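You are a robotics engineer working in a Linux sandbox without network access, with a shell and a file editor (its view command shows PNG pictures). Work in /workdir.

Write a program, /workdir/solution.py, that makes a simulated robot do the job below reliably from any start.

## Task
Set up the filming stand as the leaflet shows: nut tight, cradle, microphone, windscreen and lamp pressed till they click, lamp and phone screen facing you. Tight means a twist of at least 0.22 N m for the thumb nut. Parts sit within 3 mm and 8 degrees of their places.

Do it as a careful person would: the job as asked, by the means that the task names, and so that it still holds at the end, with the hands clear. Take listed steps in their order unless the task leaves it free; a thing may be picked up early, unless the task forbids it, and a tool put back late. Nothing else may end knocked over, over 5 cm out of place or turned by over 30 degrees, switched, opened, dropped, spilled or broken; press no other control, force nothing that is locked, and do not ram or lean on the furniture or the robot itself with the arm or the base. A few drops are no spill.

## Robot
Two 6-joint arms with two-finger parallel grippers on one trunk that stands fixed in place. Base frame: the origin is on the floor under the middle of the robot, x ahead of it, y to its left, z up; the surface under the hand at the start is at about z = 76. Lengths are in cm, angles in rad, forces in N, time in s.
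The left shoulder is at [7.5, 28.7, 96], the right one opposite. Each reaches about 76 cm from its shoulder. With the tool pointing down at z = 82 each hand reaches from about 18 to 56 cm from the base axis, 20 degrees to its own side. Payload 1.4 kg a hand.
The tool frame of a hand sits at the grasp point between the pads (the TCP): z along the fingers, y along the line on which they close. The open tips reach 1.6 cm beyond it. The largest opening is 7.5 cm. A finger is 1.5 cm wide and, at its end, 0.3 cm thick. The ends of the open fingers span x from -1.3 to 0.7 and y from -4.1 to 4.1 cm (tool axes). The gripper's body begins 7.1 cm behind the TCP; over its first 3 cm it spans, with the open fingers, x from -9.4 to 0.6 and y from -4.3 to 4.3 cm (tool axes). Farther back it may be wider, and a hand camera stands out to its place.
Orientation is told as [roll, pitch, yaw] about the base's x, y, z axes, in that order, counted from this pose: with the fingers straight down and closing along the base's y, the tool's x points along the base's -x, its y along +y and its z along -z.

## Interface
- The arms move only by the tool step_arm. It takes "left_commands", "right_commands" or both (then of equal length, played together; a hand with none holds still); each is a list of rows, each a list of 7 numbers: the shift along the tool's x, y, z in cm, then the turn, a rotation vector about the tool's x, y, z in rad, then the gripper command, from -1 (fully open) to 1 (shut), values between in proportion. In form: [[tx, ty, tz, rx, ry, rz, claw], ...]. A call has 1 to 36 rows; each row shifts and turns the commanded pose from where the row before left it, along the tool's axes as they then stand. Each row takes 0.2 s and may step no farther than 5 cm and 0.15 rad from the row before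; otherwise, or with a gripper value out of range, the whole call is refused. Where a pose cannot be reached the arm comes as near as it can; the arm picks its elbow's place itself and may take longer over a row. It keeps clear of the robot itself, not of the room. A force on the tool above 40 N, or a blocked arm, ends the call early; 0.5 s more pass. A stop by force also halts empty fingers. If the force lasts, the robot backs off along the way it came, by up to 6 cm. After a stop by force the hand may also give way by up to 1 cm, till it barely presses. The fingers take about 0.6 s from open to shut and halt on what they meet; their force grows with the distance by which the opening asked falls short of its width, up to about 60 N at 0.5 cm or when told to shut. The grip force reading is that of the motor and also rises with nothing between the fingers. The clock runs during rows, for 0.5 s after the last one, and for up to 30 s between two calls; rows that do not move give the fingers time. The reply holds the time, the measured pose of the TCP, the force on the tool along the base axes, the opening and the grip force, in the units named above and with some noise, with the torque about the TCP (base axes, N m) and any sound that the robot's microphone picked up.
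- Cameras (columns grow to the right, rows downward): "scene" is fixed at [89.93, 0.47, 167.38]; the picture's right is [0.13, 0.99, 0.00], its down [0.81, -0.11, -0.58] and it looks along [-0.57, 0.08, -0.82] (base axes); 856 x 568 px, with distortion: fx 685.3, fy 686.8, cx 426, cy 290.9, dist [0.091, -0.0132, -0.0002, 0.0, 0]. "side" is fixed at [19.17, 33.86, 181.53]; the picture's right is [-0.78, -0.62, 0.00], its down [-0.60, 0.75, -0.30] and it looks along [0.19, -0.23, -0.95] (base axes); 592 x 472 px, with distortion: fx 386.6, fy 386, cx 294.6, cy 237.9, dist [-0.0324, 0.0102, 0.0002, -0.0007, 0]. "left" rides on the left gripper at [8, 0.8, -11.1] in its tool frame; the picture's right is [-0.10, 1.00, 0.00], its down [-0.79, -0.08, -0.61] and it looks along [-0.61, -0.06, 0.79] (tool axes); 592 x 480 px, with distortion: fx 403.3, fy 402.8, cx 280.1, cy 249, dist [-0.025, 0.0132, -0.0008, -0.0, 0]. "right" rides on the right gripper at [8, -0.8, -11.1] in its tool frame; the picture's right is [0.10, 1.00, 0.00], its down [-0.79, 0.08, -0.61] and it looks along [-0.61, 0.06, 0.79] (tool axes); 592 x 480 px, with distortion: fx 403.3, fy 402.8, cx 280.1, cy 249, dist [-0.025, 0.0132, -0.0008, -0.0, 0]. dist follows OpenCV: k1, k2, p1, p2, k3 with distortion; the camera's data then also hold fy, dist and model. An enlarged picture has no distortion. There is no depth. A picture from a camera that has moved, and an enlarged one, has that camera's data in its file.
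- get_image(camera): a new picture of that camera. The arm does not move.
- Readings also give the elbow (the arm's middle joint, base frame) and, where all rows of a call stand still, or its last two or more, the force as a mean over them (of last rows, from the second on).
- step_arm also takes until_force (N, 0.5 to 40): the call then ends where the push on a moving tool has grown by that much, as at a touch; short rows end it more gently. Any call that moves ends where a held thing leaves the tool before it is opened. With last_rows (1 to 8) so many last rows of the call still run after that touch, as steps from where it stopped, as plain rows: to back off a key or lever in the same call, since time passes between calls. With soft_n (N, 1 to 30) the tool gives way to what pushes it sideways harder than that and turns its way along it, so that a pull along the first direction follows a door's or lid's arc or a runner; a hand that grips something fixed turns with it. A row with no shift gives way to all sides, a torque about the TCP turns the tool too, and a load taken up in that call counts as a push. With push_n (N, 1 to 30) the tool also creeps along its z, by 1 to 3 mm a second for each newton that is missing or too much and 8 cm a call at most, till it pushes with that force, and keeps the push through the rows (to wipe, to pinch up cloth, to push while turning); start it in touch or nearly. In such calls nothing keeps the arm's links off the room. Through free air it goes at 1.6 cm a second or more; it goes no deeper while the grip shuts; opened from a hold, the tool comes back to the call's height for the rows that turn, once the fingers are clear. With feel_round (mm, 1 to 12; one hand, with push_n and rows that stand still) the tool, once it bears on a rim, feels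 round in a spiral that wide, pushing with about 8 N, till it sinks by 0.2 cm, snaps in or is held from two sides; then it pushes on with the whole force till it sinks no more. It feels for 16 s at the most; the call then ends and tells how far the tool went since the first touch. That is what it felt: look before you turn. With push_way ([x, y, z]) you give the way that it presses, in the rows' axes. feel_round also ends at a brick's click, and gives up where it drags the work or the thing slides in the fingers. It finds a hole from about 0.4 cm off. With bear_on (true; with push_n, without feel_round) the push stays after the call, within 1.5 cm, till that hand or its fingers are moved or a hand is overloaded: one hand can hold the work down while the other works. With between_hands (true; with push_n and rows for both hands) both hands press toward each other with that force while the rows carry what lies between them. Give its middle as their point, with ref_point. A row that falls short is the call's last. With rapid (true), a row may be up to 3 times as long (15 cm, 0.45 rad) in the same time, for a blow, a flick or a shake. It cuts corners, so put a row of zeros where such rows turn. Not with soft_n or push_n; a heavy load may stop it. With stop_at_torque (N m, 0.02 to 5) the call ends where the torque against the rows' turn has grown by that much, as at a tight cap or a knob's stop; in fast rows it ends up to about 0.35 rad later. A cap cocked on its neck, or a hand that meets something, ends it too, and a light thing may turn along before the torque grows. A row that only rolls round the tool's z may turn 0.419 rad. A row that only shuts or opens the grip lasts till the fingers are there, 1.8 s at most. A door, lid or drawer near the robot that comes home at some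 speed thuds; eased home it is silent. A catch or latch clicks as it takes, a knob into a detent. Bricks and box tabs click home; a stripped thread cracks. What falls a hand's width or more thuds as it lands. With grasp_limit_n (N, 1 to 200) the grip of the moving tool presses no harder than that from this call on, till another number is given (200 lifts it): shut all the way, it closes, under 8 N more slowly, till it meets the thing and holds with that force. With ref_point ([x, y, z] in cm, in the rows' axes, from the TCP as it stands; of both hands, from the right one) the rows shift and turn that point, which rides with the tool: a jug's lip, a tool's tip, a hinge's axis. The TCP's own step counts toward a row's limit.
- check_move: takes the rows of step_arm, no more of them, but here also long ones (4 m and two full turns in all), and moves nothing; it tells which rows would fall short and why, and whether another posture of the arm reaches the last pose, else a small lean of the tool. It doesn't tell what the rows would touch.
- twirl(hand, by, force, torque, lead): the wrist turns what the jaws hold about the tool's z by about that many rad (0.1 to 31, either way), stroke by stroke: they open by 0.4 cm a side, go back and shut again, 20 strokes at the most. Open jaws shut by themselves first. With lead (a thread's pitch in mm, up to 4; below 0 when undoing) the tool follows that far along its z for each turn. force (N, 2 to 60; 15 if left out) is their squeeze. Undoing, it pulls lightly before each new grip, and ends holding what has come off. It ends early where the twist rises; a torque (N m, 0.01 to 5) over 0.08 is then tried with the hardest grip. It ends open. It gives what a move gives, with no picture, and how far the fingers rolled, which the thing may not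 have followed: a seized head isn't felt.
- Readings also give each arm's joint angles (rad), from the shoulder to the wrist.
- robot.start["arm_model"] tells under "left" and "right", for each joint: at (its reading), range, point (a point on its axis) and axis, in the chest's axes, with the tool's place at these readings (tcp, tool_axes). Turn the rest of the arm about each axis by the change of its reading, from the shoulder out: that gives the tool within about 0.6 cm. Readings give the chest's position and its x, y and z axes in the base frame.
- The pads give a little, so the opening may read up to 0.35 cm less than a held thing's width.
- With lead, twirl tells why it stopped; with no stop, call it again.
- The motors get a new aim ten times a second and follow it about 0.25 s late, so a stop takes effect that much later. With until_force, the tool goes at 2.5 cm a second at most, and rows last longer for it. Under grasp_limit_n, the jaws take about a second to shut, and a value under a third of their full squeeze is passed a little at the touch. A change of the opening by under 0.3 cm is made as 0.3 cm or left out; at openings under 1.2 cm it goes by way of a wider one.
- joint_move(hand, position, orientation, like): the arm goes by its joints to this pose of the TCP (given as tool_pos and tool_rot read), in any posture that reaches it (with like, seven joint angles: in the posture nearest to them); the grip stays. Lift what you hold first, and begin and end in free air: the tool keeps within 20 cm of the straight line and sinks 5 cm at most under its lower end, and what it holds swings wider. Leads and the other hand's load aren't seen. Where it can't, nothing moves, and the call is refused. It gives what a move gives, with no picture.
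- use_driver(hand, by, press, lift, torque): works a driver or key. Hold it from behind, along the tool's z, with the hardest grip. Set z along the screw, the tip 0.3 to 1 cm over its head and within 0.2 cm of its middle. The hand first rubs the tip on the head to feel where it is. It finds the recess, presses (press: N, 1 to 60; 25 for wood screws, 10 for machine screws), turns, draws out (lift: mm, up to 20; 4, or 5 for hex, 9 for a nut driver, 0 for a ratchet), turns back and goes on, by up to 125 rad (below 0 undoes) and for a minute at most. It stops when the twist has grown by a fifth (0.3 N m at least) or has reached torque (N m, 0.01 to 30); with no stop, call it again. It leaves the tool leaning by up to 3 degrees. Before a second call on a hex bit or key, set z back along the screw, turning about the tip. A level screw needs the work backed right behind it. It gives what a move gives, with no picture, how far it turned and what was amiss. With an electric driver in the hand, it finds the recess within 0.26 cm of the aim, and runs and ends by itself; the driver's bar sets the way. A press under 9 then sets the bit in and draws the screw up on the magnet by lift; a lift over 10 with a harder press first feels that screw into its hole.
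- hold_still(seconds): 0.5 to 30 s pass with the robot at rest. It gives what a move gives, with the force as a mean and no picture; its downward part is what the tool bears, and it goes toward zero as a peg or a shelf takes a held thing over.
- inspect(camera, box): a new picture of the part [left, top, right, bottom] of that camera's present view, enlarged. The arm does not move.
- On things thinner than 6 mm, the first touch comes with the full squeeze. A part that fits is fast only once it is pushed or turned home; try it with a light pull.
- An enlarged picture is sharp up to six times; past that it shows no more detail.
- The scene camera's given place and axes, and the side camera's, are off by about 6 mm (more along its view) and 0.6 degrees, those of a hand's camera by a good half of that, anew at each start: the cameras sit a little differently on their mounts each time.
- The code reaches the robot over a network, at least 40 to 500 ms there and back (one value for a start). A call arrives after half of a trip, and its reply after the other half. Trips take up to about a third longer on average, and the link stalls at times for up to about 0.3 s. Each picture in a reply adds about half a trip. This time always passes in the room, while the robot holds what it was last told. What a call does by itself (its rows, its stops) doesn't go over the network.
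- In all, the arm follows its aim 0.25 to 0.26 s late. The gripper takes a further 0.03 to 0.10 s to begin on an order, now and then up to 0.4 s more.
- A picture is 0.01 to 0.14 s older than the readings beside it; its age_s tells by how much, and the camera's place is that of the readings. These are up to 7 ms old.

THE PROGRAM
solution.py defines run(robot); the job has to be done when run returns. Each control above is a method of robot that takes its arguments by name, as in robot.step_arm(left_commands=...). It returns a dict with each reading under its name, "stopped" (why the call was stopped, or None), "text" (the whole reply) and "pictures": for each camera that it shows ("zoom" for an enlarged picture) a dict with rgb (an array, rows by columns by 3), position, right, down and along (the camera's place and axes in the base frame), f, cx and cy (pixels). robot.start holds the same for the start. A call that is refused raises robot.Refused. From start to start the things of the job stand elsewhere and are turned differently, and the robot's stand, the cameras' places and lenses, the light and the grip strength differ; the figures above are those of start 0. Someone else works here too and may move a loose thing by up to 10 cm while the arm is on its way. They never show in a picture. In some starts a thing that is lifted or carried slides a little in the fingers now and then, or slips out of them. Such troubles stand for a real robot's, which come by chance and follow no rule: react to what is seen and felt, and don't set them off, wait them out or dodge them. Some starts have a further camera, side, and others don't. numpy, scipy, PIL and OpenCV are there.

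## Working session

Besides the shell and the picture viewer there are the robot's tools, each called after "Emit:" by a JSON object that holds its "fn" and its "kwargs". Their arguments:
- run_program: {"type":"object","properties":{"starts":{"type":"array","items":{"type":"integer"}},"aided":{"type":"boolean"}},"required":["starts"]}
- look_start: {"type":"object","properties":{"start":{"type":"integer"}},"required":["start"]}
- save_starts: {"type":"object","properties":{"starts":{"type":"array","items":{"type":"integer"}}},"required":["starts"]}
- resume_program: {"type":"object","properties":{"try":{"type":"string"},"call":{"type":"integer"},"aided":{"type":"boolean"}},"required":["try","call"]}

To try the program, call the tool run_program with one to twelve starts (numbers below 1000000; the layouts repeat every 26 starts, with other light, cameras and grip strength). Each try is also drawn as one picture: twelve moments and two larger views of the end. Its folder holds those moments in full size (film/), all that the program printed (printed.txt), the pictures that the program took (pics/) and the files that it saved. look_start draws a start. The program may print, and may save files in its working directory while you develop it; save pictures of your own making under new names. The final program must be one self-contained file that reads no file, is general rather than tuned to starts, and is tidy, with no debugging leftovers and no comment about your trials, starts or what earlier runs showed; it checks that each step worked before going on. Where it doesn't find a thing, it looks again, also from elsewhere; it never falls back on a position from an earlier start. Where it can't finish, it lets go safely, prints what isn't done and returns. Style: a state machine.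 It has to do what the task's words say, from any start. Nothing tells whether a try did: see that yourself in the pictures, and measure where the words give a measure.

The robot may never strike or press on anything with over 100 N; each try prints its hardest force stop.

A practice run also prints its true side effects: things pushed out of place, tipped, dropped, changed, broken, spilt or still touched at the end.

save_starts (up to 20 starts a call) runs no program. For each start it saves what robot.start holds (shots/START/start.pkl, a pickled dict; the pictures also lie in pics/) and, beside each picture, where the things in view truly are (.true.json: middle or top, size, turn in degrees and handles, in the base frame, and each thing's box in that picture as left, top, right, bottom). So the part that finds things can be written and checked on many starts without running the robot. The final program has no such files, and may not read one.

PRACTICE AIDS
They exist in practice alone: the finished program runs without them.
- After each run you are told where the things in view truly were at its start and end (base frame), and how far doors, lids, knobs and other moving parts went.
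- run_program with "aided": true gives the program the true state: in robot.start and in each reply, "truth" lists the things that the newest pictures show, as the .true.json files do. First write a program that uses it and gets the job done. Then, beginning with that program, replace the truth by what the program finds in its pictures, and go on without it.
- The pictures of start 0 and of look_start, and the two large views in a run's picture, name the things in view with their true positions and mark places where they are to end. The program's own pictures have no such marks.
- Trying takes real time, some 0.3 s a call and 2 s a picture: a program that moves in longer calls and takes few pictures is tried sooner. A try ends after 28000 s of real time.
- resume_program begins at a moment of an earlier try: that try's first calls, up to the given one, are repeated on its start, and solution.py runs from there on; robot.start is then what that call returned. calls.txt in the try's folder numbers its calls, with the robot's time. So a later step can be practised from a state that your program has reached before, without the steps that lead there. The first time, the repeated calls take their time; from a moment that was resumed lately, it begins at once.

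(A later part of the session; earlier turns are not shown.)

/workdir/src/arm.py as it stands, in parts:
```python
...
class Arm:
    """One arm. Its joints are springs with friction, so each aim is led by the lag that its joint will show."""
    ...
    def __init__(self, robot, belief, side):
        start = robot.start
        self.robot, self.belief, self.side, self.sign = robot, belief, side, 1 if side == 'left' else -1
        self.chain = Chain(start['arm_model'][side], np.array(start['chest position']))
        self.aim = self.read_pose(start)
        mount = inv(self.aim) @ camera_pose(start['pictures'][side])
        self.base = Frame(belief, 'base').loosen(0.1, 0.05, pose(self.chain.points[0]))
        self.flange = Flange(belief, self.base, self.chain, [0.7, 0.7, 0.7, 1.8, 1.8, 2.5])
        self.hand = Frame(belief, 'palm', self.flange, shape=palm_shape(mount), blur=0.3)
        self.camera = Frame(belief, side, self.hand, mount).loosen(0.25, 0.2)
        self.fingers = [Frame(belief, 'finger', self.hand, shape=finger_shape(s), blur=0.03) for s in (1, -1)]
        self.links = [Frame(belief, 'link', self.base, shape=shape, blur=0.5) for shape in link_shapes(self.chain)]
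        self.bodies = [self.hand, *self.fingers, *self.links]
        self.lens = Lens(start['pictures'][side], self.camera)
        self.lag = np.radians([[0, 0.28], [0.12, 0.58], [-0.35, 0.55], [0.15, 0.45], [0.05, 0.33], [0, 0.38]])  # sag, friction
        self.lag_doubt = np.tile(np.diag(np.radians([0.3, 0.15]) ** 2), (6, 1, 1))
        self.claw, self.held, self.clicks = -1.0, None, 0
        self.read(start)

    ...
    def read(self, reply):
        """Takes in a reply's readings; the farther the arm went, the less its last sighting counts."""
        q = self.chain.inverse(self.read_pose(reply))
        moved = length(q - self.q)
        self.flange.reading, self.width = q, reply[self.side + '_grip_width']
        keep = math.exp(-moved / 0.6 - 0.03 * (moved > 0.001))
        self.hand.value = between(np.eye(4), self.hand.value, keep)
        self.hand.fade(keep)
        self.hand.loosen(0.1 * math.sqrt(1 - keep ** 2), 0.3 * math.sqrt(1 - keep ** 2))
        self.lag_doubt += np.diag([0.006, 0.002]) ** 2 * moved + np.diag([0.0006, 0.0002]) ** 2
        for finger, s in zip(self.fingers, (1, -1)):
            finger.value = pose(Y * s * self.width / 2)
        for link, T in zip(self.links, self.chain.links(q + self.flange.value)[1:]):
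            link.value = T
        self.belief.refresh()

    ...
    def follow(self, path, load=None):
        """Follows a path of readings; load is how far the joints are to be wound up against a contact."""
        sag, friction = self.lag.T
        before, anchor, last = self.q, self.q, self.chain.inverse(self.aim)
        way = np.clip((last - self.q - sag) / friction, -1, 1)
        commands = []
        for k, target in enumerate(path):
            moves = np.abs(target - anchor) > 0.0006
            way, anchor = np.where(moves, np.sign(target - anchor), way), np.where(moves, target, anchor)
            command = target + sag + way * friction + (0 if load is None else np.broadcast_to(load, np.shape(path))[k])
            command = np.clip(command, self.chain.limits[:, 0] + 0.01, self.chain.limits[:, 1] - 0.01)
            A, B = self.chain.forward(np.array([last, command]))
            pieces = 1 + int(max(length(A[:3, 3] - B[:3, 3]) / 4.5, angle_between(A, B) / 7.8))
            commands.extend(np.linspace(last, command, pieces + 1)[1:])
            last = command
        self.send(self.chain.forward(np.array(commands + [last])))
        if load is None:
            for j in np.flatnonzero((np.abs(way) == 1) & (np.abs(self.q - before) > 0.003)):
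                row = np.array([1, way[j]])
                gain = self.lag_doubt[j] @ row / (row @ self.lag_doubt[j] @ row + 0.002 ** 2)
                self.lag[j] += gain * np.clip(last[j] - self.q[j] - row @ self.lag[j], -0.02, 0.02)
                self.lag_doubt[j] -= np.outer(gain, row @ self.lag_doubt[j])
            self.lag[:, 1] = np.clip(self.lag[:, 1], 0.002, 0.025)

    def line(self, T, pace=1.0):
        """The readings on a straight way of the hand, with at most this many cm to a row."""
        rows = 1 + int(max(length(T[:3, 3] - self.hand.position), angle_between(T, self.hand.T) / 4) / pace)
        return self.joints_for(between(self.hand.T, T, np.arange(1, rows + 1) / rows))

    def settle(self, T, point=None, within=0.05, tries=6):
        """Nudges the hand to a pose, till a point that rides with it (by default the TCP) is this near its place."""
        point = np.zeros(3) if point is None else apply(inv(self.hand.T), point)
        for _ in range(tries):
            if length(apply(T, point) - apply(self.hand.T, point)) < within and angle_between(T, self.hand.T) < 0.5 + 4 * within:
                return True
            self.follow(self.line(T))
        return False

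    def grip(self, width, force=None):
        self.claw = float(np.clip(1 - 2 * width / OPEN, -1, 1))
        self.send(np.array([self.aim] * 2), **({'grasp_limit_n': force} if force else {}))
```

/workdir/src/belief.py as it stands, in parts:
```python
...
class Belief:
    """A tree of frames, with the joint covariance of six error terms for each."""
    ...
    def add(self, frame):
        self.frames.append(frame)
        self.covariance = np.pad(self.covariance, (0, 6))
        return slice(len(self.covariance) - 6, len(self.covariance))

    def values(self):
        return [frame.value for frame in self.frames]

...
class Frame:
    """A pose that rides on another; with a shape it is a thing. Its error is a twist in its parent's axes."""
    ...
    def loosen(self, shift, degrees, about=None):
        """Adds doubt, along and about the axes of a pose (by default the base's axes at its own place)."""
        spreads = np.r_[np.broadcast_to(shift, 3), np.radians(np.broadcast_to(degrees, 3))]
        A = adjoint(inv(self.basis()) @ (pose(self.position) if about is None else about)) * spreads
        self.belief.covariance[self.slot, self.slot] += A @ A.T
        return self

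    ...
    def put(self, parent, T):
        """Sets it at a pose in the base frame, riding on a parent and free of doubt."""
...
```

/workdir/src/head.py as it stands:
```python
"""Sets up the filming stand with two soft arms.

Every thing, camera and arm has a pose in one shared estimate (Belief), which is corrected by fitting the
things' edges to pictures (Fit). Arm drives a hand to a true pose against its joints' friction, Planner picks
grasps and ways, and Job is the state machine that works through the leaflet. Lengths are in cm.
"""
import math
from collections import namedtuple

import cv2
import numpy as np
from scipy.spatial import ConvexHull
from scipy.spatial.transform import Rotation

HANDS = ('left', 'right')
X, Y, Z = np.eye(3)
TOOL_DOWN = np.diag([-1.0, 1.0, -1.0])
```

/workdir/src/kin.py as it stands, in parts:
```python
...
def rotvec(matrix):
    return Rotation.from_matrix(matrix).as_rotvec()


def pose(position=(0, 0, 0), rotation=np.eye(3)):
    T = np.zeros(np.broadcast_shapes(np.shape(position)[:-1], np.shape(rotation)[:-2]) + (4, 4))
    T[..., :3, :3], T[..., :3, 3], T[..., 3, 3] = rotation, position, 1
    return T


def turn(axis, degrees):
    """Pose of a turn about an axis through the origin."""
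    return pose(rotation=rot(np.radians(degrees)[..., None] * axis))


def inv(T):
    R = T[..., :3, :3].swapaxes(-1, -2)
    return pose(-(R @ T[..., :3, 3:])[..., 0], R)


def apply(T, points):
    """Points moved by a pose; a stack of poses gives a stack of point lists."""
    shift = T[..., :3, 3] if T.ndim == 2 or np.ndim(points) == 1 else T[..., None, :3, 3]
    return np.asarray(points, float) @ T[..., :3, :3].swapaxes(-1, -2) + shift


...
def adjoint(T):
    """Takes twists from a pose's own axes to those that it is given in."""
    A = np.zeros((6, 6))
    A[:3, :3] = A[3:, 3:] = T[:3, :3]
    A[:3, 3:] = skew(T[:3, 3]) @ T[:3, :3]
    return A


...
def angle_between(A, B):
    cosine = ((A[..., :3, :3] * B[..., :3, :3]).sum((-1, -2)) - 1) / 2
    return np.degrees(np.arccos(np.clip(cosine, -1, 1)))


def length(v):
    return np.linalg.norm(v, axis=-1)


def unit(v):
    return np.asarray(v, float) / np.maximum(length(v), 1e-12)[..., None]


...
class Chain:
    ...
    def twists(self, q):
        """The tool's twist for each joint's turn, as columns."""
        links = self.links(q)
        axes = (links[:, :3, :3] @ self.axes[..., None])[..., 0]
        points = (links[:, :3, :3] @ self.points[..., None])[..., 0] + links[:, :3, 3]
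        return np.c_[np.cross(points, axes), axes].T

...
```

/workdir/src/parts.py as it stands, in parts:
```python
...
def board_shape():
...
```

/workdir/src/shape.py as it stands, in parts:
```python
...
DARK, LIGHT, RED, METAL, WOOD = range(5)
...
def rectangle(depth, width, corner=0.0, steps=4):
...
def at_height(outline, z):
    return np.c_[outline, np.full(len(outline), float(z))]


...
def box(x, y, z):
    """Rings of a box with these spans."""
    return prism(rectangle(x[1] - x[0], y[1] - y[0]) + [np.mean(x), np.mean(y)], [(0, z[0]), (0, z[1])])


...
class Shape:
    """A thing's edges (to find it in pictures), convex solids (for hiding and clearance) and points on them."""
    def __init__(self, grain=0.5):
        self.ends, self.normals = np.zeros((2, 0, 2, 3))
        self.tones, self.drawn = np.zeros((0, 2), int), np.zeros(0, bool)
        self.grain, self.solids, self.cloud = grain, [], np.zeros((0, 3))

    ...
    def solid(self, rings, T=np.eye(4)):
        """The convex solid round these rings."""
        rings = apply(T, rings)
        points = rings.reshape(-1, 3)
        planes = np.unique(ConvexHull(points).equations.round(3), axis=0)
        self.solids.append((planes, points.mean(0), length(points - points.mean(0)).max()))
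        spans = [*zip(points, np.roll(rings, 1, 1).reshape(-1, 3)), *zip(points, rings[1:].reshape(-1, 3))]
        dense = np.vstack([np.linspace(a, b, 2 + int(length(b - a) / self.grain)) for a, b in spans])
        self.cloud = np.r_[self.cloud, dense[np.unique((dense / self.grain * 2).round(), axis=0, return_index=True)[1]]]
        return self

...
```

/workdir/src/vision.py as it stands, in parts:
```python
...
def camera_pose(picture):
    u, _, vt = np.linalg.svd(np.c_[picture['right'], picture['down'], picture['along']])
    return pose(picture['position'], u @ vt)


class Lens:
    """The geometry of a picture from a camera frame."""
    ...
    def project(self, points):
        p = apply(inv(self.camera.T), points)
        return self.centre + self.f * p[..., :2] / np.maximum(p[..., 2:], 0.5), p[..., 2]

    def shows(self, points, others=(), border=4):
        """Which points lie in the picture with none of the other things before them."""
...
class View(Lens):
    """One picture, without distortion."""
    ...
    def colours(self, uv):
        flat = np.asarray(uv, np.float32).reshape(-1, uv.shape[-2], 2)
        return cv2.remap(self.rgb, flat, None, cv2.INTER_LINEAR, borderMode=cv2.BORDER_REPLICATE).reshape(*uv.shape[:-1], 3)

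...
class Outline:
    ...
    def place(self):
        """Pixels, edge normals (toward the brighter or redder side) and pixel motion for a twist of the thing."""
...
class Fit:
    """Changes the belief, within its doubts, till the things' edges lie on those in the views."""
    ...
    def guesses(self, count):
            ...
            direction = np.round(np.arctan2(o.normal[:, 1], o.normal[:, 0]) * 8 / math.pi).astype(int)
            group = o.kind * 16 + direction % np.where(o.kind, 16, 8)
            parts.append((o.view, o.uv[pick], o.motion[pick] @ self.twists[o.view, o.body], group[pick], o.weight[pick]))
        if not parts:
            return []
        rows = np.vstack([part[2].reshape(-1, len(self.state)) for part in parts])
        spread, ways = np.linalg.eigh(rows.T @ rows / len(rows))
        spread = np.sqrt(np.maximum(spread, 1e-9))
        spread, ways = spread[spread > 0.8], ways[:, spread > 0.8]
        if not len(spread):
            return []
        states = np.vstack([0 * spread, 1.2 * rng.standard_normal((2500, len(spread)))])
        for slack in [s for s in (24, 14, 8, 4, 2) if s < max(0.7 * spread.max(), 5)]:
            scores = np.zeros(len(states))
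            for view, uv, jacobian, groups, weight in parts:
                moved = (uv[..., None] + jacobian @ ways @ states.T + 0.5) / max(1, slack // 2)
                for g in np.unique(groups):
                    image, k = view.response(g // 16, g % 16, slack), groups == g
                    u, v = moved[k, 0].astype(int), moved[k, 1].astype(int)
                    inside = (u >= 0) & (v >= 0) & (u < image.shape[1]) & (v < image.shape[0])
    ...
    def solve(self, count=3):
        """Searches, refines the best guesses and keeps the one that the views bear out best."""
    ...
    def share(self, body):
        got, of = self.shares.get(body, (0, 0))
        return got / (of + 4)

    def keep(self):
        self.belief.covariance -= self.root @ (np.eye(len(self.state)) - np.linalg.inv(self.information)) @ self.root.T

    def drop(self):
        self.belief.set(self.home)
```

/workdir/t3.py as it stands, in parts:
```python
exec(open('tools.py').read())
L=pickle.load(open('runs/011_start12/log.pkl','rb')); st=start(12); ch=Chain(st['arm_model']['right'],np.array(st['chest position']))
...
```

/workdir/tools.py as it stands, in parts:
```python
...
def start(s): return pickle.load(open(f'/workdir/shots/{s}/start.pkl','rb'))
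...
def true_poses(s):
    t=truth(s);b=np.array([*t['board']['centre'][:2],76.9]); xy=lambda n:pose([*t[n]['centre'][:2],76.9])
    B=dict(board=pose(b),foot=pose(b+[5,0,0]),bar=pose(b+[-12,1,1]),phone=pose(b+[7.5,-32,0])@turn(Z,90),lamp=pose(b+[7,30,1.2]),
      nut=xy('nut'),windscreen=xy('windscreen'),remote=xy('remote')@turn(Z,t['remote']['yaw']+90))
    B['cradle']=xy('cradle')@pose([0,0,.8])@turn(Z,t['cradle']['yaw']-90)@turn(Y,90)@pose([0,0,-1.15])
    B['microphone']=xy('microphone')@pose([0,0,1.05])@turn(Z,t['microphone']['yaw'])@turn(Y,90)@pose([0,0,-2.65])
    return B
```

```bash
cd /workdir && python3 - <<'E'
s=open('src/arm.py').read()
s=s.replace("""        way = np.clip((last - self.q - sag) / friction, -1, 1)
        commands = []
        for k, target in enumerate(path):
            moves = np.abs(target - anchor) > 0.0006
            way, anchor = np.where(moves, np.sign(target - anchor), way), np.where(moves, target, anchor)
            command = target + sag + way * friction + (0 if load is None else np.broadcast_to(load, np.shape(path))[k])
""","""        lead, commands = np.clip(last - self.q - sag, -friction - 0.004, friction + 0.004), []
        for target, wound in zip(path, np.broadcast_to(0 if load is None else load, np.shape(path))):
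            way = np.sign(target - anchor) * (np.abs(target - anchor) > 0.0006)
            least = np.where(np.abs(target - before) < 0.006, np.maximum(friction, way * lead), friction)
            lead, anchor = np.where(way, way * least, lead), np.where(way, target, anchor)
            command = target + sag + lead + wound
""")
s=s.replace("""            for j in np.flatnonzero((np.abs(way) == 1) & (np.abs(self.q - before) > 0.003)):
                row = np.array([1, way[j]])
""","""            for j in np.flatnonzero((np.abs(anchor - before) > 0.008) & (lead * (anchor - before) > 0)):
                row = np.array([1, np.sign(lead[j])])
""")
s=s.replace("np.diag([0.006, 0.002]) ** 2 * moved + np.diag([0.0006, 0.0002]) ** 2","np.diag([0.004, 0.001]) ** 2 * moved + np.diag([0.0003, 0.0001]) ** 2")
a=s.index("    def settle("); b=s.index("    def grip(")
s=s[:a]+'''    def settle(self, T, point=None, within=(0.06, 0.06, 0.15), degrees=1.0, tries=6):
        """Nudges the hand to a pose, till a point that rides with it (by default the TCP) is this near its place.

        A joint never stops just where it should, so each nudge uses only those joints that are worth that scatter."""
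        local = np.zeros(3) if point is None else apply(inv(self.hand.T), point)
        scale = 1 / np.r_[np.broadcast_to(within, 3), np.radians([degrees] * 3)]
        for left in range(tries, -1, -1):
            here = apply(self.hand.T, local)
            error = scale * np.r_[apply(T, local) - here, rotvec(T[:3, :3] @ self.hand.T[:3, :3].T)]
            if length(error) < 1 or not left:
                return length(error) < 1
            if length(error / scale * [1, 1, 1, 10, 10, 10]) > 0.6:
                self.follow(self.line(T, 0.7))
                continue
            effects = scale[:, None] * (adjoint(pose(-here)) @ self.flange.twists())
            choices = []
            for joints in itertools.product((0, 1), repeat=6):
                A = effects * joints
                step = np.linalg.solve(A.T @ A + 2000 * np.eye(6), A.T @ error)
                choices.append((length(error - A @ step) ** 2 + 2000 * step @ step + (A * A).sum() * 0.0015 ** 2, step))
            self.follow([self.q + min(choices[1:], key=lambda choice: choice[0])[1]])

'''+s[b:]
open('src/arm.py','w').write(s)
s=open('src/head.py').read().replace("import math\n","import itertools\nimport math\n"); open('src/head.py','w').write(s)
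s=open('src/vision.py').read()
s=s.replace("""        spread, ways = spread[spread > 0.8], ways[:, spread > 0.8]
        if not len(spread):
            return []
""","""        if spread.max() < 1.5:
            return []
        spread, ways = spread[spread > 0.8], ways[:, spread > 0.8]
""")
open('src/vision.py','w').write(s)
E
cat > src/world.py <<'E'


# ---------------------------------------------------------------- the scene

TABLE, BOARD = 76.0, 0.9  # height of the top, and thickness of the board on it
LYING = turn(Y, 90)
SHAPES = dict(foot=foot_shape, remote=remote_shape, bar=bar_shape, nut=nut_shape, cradle=cradle_shape,
              microphone=microphone_shape, windscreen=windscreen_shape, phone=phone_shape, lamp=lamp_shape)
HOLDERS = dict(foot=pose([5, 0, 0]), bar=pose([-12, 1, 1]), phone=pose([7.5, -32, 0]) @ turn(Z, 90), lamp=pose([7, 30, 1.2]))
LOOSE = dict(  # how each loose part shows against the board, how it rests, and the turns that tell it apart
    windscreen=(RED, [pose()], 1), nut=(RED, [pose()], 1), remote=(LIGHT, [pose()], 16),
    cradle=(DARK, [pose([-1.58, 0, 0.795]) @ LYING], 24), microphone=(DARK, [pose([-2.6, 0, 1.03]) @ LYING], 24))


def room_shape():
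    """The table and the leaflet, in the board's frame."""
    leaflet = np.array([at_height(rectangle(depth, 46) + [x, 0], z) for x, depth, z in ((30, 19.5, -0.9), (33, 1.0, 28))])
    return Shape(4.0).solid(box((-17, 60), (-100, 100), (-5, -BOARD))).solid(leaflet)


class World:
    """The arms, the cameras and the things, as far as they have been seen."""

    def __init__(self, robot):
        self.robot, self.belief = robot, Belief()
        self.arms = {side: Arm(robot, self.belief, side) for side in HANDS}
        self.lenses = {side: arm.lens for side, arm in self.arms.items()}
        self.fixed = [name for name in ('scene', 'side') if name in robot.start['pictures']]
        for name in self.fixed:
            picture = robot.start['pictures'][name]
            camera = Frame(self.belief, name, None, camera_pose(picture))
            self.lenses[name] = Lens(picture, camera.loosen([0.6, 0.6, 1.2], 0.6, camera.T))
        self.board = Frame(self.belief, 'board', None, pose([45, 5, TABLE + BOARD]), board_shape())
        self.room = Frame(self.belief, 'room', self.board, shape=room_shape())
        self.things = {name: Frame(self.belief, name, self.board, HOLDERS.get(name, pose()), make())
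                       for name, make in SHAPES.items()}
        self.missing = {self.things[name] for name in LOOSE}

    def known(self):
        return [self.board] + [thing for thing in self.things.values() if thing not in self.missing]

    def solids(self):
        return self.known() + [self.room] + [body for arm in self.arms.values() for body in arm.bodies]

    def take(self, name, point=None, radius=0.0):
        """A new view, enlarged round a point if one is given."""
        lens = self.lenses[name]
        if point is not None:
            middle, depth = lens.project(point)
            half = lens.size * max(1 / 12, radius * lens.f / max(depth, 1) / lens.size[1])
            if half[1] < 0.42 * lens.size[1]:
                middle = np.clip(middle, half, lens.size - half)
                reply = self.robot.inspect(camera=name, box=[int(v) for v in np.r_[middle - half, middle + half]])
                return View(reply['pictures']['zoom'], lens.camera)
        return View(self.robot.get_image(camera=name)['pictures'][name], lens.camera)

    def fit(self, views, bodies=None, count=3):
        """Fits things (by default all known ones, and the fingers before a hand's camera) to the views."""
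        fingers = [f for arm in self.arms.values() for f in arm.fingers if any(v.camera is arm.camera for v in views)]
        return Fit(self.belief, views, self.known() + fingers if bodies is None else bodies, self.solids()).solve(count)

    def find_board(self, views):
        """Searches the table within the arms' reach for the board with the things in its holders."""
        doubts, tried = self.belief.covariance.copy(), []
        for x, y in itertools.product((35, 45, 55), (-9, 0, 9, 18)):
            self.board.put(None, pose([x, y, TABLE + BOARD])).loosen([4, 4, 0.3], [0.1, 0.1, 2])
            fit = self.fit(views[:1], self.known(), 1)
            tried.append((fit.quality, self.board.T))
            fit.drop()
        self.belief.covariance = doubts
        self.board.put(None, max(tried, key=lambda t: t[0])[1]).loosen([1.5, 1.5, 0.3], [0.1, 0.1, 1])
        for view in views:
            fit = self.fit([view], self.known())
            if fit.quality > 0.25:
                fit.keep()
            else:
                fit.drop()
                if view is views[0]:
                    return False
        return True

    def tone_maps(self, view):
        """How dark, light and red each pixel is against the board, and which pixels are free of known things."""
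        step = 4
        free = np.zeros(view.size[::-1], np.uint8)
        outline = apply(self.board.T, self.board.shape.cloud)
        uv, depth = view.project(np.vstack([outline, outline * [1, 1, 0] + Z * (TABLE + 4)]))
        cv2.fillConvexPoly(free, cv2.convexHull(np.clip(uv[depth > 1], -9000, 9000).astype(np.int32)), 1)
        grid = apply(self.board.T, np.mgrid[-16:16.1:2, -42:42.1:2, 0:1].reshape(3, -1).T)
        bare = grid[view.shows(grid, self.solids())]
        if len(bare) < 12:
            return None
        for body in self.solids():
            for corners in body.shape.corners[body is self.board or body is self.room:]:
                uv, depth = view.project(apply(body.T, corners))
                if depth.min() > 1:
                    cv2.fillConvexPoly(free, cv2.convexHull(np.clip(uv, -9000, 9000).astype(np.int32)), 0)
        log = np.log(view.rgb + 14) - np.median(np.log(view.colours(view.project(bare)[0][None]) + 14), (0, 1))
        light, red = log.mean(2), log[..., 0] - log[..., 1]
        pale = log[..., 2] - log[..., 1]
        maps = {RED: (red - 0.12) / 0.25, DARK: (-light - 0.15) / 0.35 - np.maximum(red - 0.2, 0) / 0.2,
                LIGHT: np.minimum((light - 0.05) / 0.15, (pale + 0.02) / 0.06)}
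        return {tone: np.where(free, np.clip(m, 0, 1), np.nan) for tone, m in maps.items()}

    def spots(self, thing, views):
        """The likeliest poses of a loose part, by its tone in the views."""
        tone, rests, turns = LOOSE[thing.name]
        maps = [(view, self.tone_maps(view)) for view in views]

        def shade(points):
            found = []
            for view, tones in maps:
                if tones:
                    uv = view.project(points)[0].round().astype(int)
                    inside = ((uv >= 0) & (uv < view.size)).all(-1)
                    found.append(np.where(inside, tones[tone][uv[..., 1] * inside, uv[..., 0] * inside], np.nan))
            found = np.array(found).reshape(-1, *points.shape[:-1])
            return (np.nansum(found, (0, -1)) + 0.0) / (np.isfinite(found).sum((0, -1)) + 0.15 * points.shape[-2])

        grid = self.board.T @ pose(np.mgrid[-18:18.1:0.7, -44:44.1:0.7, 0:1].reshape(3, -1).T)
        grid = grid[np.argsort(-shade(apply(grid, np.mgrid[-0.5:1, -0.5:1, 0.7:1].reshape(3, -1).T)))[:350]]
        poses = np.concatenate([(grid[:, None] @ turn(Z, np.arange(turns) * 360 / turns) @ rest).reshape(-1, 4, 4) for rest in rests])
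        cloud = thing.shape.cloud[np.random.default_rng(0).choice(len(thing.shape.cloud), 40)]
        outward = unit(cloud - thing.shape.cloud.mean(0))
        scores = shade(apply(poses, cloud - 0.3 * outward)) - 0.5 * shade(apply(poses, cloud + 1.6 * outward))
        middles, chosen = apply(poses, thing.shape.cloud.mean(0)), []
        while len(chosen) < 6 and scores.max() > 0.15:
            best = scores.argmax()
            chosen.append((scores[best], poses[best]))
            scores[(length(middles - middles[best]) < 2.5) & (angle_between(poses, poses[best]) < 100)] = 0
        return chosen

    def rest(self, thing, T, shift=0.5, degrees=8.0):
        """Takes a thing to lie on the board about there."""
        self.missing.discard(thing)
        about = pose(apply(T, thing.shape.cloud.mean(0)))
        thing.put(self.board, T).loosen([shift, shift, 0.02], [0.3, 0.3, degrees], about)

    def search(self, thing, views):
        """Looks for a loose part all over the board; gives how well it was found, and where."""
        self.missing.add(thing)
        results = [(0.0, thing.T)]
        for score, T in self.spots(thing, views):
            self.rest(thing, T)
            fit = self.fit(views, [thing], 1)
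            results.append((fit.share(thing) * min(1.0, 0.4 + score), thing.T))
        self.missing.add(thing)
        return max(results, key=lambda result: result[0])

    def find(self, things, views):
        """Finds these parts, the plainest first, so that none is taken for another."""
        self.missing.update(things)
        found = {thing: self.search(thing, views) for thing in things}
        for thing in sorted(things, key=lambda thing: -found[thing][0]):
            score, T = found[thing]
            if any(length(T[:3, 3] - other.position) < 4 for other in things if other not in self.missing):
                score, T = self.search(thing, views)
            if score > 0.25:
                self.rest(thing, T, 0.3, 4.0)
        return found
E
python3 - <<'E'
s=open('/workdir/src/shape.py').read()
s=s.replace("self.grain, self.solids, self.cloud = grain, [], np.zeros((0, 3))","self.grain, self.solids, self.corners, self.cloud = grain, [], [], np.zeros((0, 3))")
s=s.replace("        planes = np.unique(ConvexHull","        self.corners.append(points)\n        planes = np.unique(ConvexHull")
open('/workdir/src/shape.py','w').write(s)
E
cat > t4.py <<'E'
exec(open('tools.py').read())
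class Fake: pass
for s in map(int,sys.argv[1:]):
    r=Fake(); r.start=start(s); t0=time.time(); W=World(r); P=true_poses(s)
    views=[View(r.start['pictures'][n],W.lenses[n].camera) for n in W.fixed]
    ok=W.find_board(views); t1=time.time()
    e=inv(P['board'])@W.board.T; line=f"{s} {ok} {e[:3,3]} {np.degrees(rotvec(e[:3,:3]))[2]:.1f} hands"
    hv=[View(r.start['pictures'][n],W.lenses[n].camera) for n in HANDS]
    for v,h in zip(hv,HANDS):
        f=W.fit([v],W.arms[h].fingers); f.keep(); g=W.fit([v]); g.keep(); line+=f" {f.quality:.2f} {g.quality:.2f}"
    t2=time.time(); found=W.find([W.things[n] for n in LOOSE],views+hv); t3=time.time()
    for n in LOOSE:
        th=W.things[n]; A=inv(P['board'])@P[n]; B_=inv(W.board.T)@th.T; c=th.shape.cloud.mean(0)
        ang=0 if n in('nut','windscreen') else np.degrees(np.arccos(np.clip(A[:3,1 if n=='remote' else 2]@B_[:3,1 if n=='remote' else 2],-1,1)))
        d=length(apply(A,c)-apply(B_,c)); line+=f" |{n[:3]} {found[th][0]:.2f}"+(' MISSING' if th in W.missing else f" BAD {d:.1f} {ang:.0f}" if d>0.5 or ang>8 else '')
    print(line,f"t {t1-t0:.0f} {t2-t1:.0f} {t3-t2:.0f}",flush=True)
E
export OMP_NUM_THREADS=1 OPENBLAS_NUM_THREADS=1; (python3 t4.py 0 1 2 3 4 5 6 7 8 9 10 11 12 > /tmp/a.txt 2>&1 &) ; python3 t4.py 13 14 15 16 17 18 19 20 21 22 23 24 25 > /tmp/b.txt 2>&1; sleep 5; cat /tmp/a.txt /tmp/b.txt
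```

```text
0 True [-0.41 -0.13 -0.17] 0.0 hands 0.00 0.00 0.00 0.00 |win 0.58 |nut 0.72 |rem 0.27 BAD 1.6 141 |cra 0.64 BAD 1.1 179 |mic 0.39 BAD 1.3 31 t 3 0 2
1 True [ 0.26 -0.09 -0.02] -0.3 hands 0.00 0.00 0.00 0.00 |win 0.72 |nut 0.69 |rem 0.29 BAD 6.7 57 |cra 0.62 BAD 1.1 180 |mic 0.49 BAD 1.0 4 t 3 0 2
2 True [ 0.69 -0.4   0.03] -0.2 hands 0.00 0.00 0.00 0.00 |win 0.58 |nut 0.63 |rem 0.12 MISSING |cra 0.41 BAD 64.4 146 |mic 0.41 BAD 0.9 20 t 3 0 2
3 True [0.05 0.56 0.06] -0.2 hands 0.00 0.00 0.00 0.00 |win 0.60 |nut 0.47 |rem 0.18 MISSING |cra 0.75 BAD 1.1 180 |mic 0.57 t 3 0 2
4 True [-0.31 -0.01 -0.01] -0.3 hands 0.00 0.00 0.00 0.00 |win 0.69 |nut 0.79 |rem 0.10 MISSING |cra 0.33 BAD 56.2 88 |mic 0.39 BAD 0.5 178 t 3 0 2
5 True [-0.54  0.15 -0.11] 0.0 hands 0.00 0.00 0.00 0.00 |win 0.49 |nut 0.72 |rem 0.11 MISSING |cra 0.36 BAD 20.8 42 |mic 0.46 BAD 1.5 5 t 3 0 2
6 True [ 0.44  0.19 -0.01] 0.1 hands 0.00 0.00 0.00 0.00 |win 0.54 |nut 0.72 |rem 0.11 MISSING |cra 0.29 BAD 51.2 171 |mic 0.39 BAD 8.3 99 t 3 0 2
7 True [0.3  0.02 0.15] 0.2 hands 0.00 0.00 0.00 0.00 |win 0.62 |nut 0.78 |rem 0.03 MISSING |cra 0.35 BAD 44.7 156 |mic 0.31 BAD 15.6 38 t 3 0 2
8 True [ 0.49  0.44 -0.06] 0.6 hands 0.00 0.00 0.00 0.00 |win 0.53 |nut 0.71 |rem 0.67 |cra 0.41 BAD 38.6 39 |mic 0.39 BAD 0.8 6 t 2 0 2
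9 True [ 0.13 -0.11 -0.05] 0.4 hands 0.00 0.00 0.00 0.00 |win 0.60 |nut 0.70 |rem 0.55 BAD 0.2 15 |cra 0.49 BAD 39.9 79 |mic 0.31 BAD 2.8 39 t 3 0 2
10 True [0.28 0.94 0.12] 0.1 hands 0.00 0.00 0.00 0.00 |win 0.68 |nut 0.76 |rem 0.20 MISSING |cra 0.45 BAD 37.8 14 |mic 0.42 BAD 1.0 6 t 3 0 2
11 True [-0.05 -0.2  -0.06] 0.0 hands 0.00 0.00 0.00 0.00 |win 0.63 |nut 0.74 |rem 0.16 MISSING |cra 0.34 BAD 54.2 92 |mic 0.34 BAD 46.0 55 t 3 0 2
12 True [ 0.14 -0.34  0.06] -0.2 hands 0.00 0.00 0.00 0.00 |win 0.68 |nut 0.76 |rem 0.17 MISSING |cra 0.73 |mic 0.29 BAD 47.3 18 t 3 0 2
13 True [-0.01 -0.16 -0.08] -0.0 hands 0.00 0.00 0.00 0.00 |win 0.71 |nut 0.76 |rem 0.31 BAD 2.4 123 |cra 0.42 BAD 2.0 41 |mic 0.34 BAD 12.5 71 t 3 0 2
14 True [-0.33  0.7  -0.08] -0.3 hands 0.00 0.00 0.00 0.00 |win 0.74 |nut 0.82 |rem 0.07 MISSING |cra 0.68 BAD 1.1 180 |mic 0.41 BAD 13.4 49 t 3 0 2
15 True [ 0.36  0.65 -0.15] 0.1 hands 0.00 0.00 0.00 0.00 |win 0.60 |nut 0.81 |rem 0.61 BAD 0.1 11 |cra 0.69 |mic 0.31 BAD 0.4 16 t 3 0 2
16 True [ 0.16  0.56 -0.04] 0.0 hands 0.00 0.00 0.00 0.00 |win 0.56 |nut 0.61 |rem 0.47 BAD 0.6 16 |cra 0.43 BAD 3.0 0 |mic 0.46 BAD 0.4 164 t 3 0 2
17 True [-0.36 -0.22 -0.11] -0.1 hands 0.00 0.00 0.00 0.00 |win 0.71 |nut 0.71 |rem 0.33 BAD 1.7 43 |cra 0.24 MISSING |mic 0.48 BAD 36.4 32 t 3 0 2
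18 True [ 0.1   0.49 -0.04] 0.2 hands 0.00 0.00 0.00 0.00 |win 0.60 |nut 0.72 |rem 0.13 MISSING |cra 0.71 BAD 1.0 180 |mic 0.33 BAD 13.7 109 t 3 0 2
19 True [-0.35  0.18 -0.04] -0.5 hands 0.00 0.00 0.00 0.00 |win 0.54 |nut 0.74 |rem 0.08 MISSING |cra 0.37 BAD 50.5 15 |mic 0.36 BAD 1.9 170 t 3 0 2
20 True [-0.19  0.53 -0.23] -0.2 hands 0.00 0.00 0.00 0.00 |win 0.70 |nut 0.77 |rem 0.09 MISSING |cra 0.63 BAD 1.1 179 |mic 0.33 BAD 18.4 126 t 3 0 2
21 True [-0.07  0.28 -0.06] -0.2 hands 0.00 0.00 0.00 0.00 |win 0.52 |nut 0.78 |rem 0.07 MISSING |cra 0.68 BAD 1.2 179 |mic 0.33 BAD 47.0 73 t 3 0 2
22 True [-0.17  0.29 -0.02] -0.1 hands 0.00 0.00 0.00 0.00 |win 0.65 |nut 0.78 |rem 0.07 MISSING |cra 0.78 |mic 0.46 BAD 0.1 173 t 3 0 2
23 True [ 0.85  0.41 -0.08] -0.6 hands 0.00 0.00 0.00 0.00 |win 0.58 |nut 0.61 |rem 0.27 BAD 2.1 155 |cra 0.45 BAD 28.6 175 |mic 0.45 BAD 13.1 18 t 3 0 2
24 True [-0.45  0.19  0.12] 0.1 hands 0.00 0.00 0.00 0.00 |win 0.54 |nut 0.75 |rem 0.05 MISSING |cra 0.31 BAD 16.9 47 |mic 0.27 BAD 11.1 129 t 3 0 2
25 True [ 0.03  0.74 -0.02] 0.3 hands 0.00 0.00 0.00 0.00 |win 0.64 |nut 0.74 |rem 0.48 BAD 0.3 21 |cra 0.60 BAD 1.2 180 |mic 0.45 BAD 29.8 129 t 3 0 2
```

```bash
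cd /workdir; ls; wc -l src/*.py; cat build.sh
```

```text
__pycache__
armdata.pkl
build.sh
cad.json
cad0.py
cadfit.py
camfix.pkl
exp.py
finger.npy
mont.py
old
pics
runs
shots
solution.py
src
start0
t1.py
t2.py
t3.py
t4.py
tools.py
v
  129 src/arm.py
  108 src/belief.py
   41 src/hand.py
   18 src/head.py
  145 src/kin.py
   82 src/parts.py
  136 src/shape.py
  245 src/vision.py
  160 src/world.py
 1064 total
#!/bin/bash
# build.sh [extra files] -> solution.py
cd /workdir; F=""; for f in head kin shape parts hand belief vision arm world plan job; do [ -f src/$f.py ] && F="$F src/$f.py"; done; cat $F "$@" > solution.py; python3 -m py_compile solution.py
```

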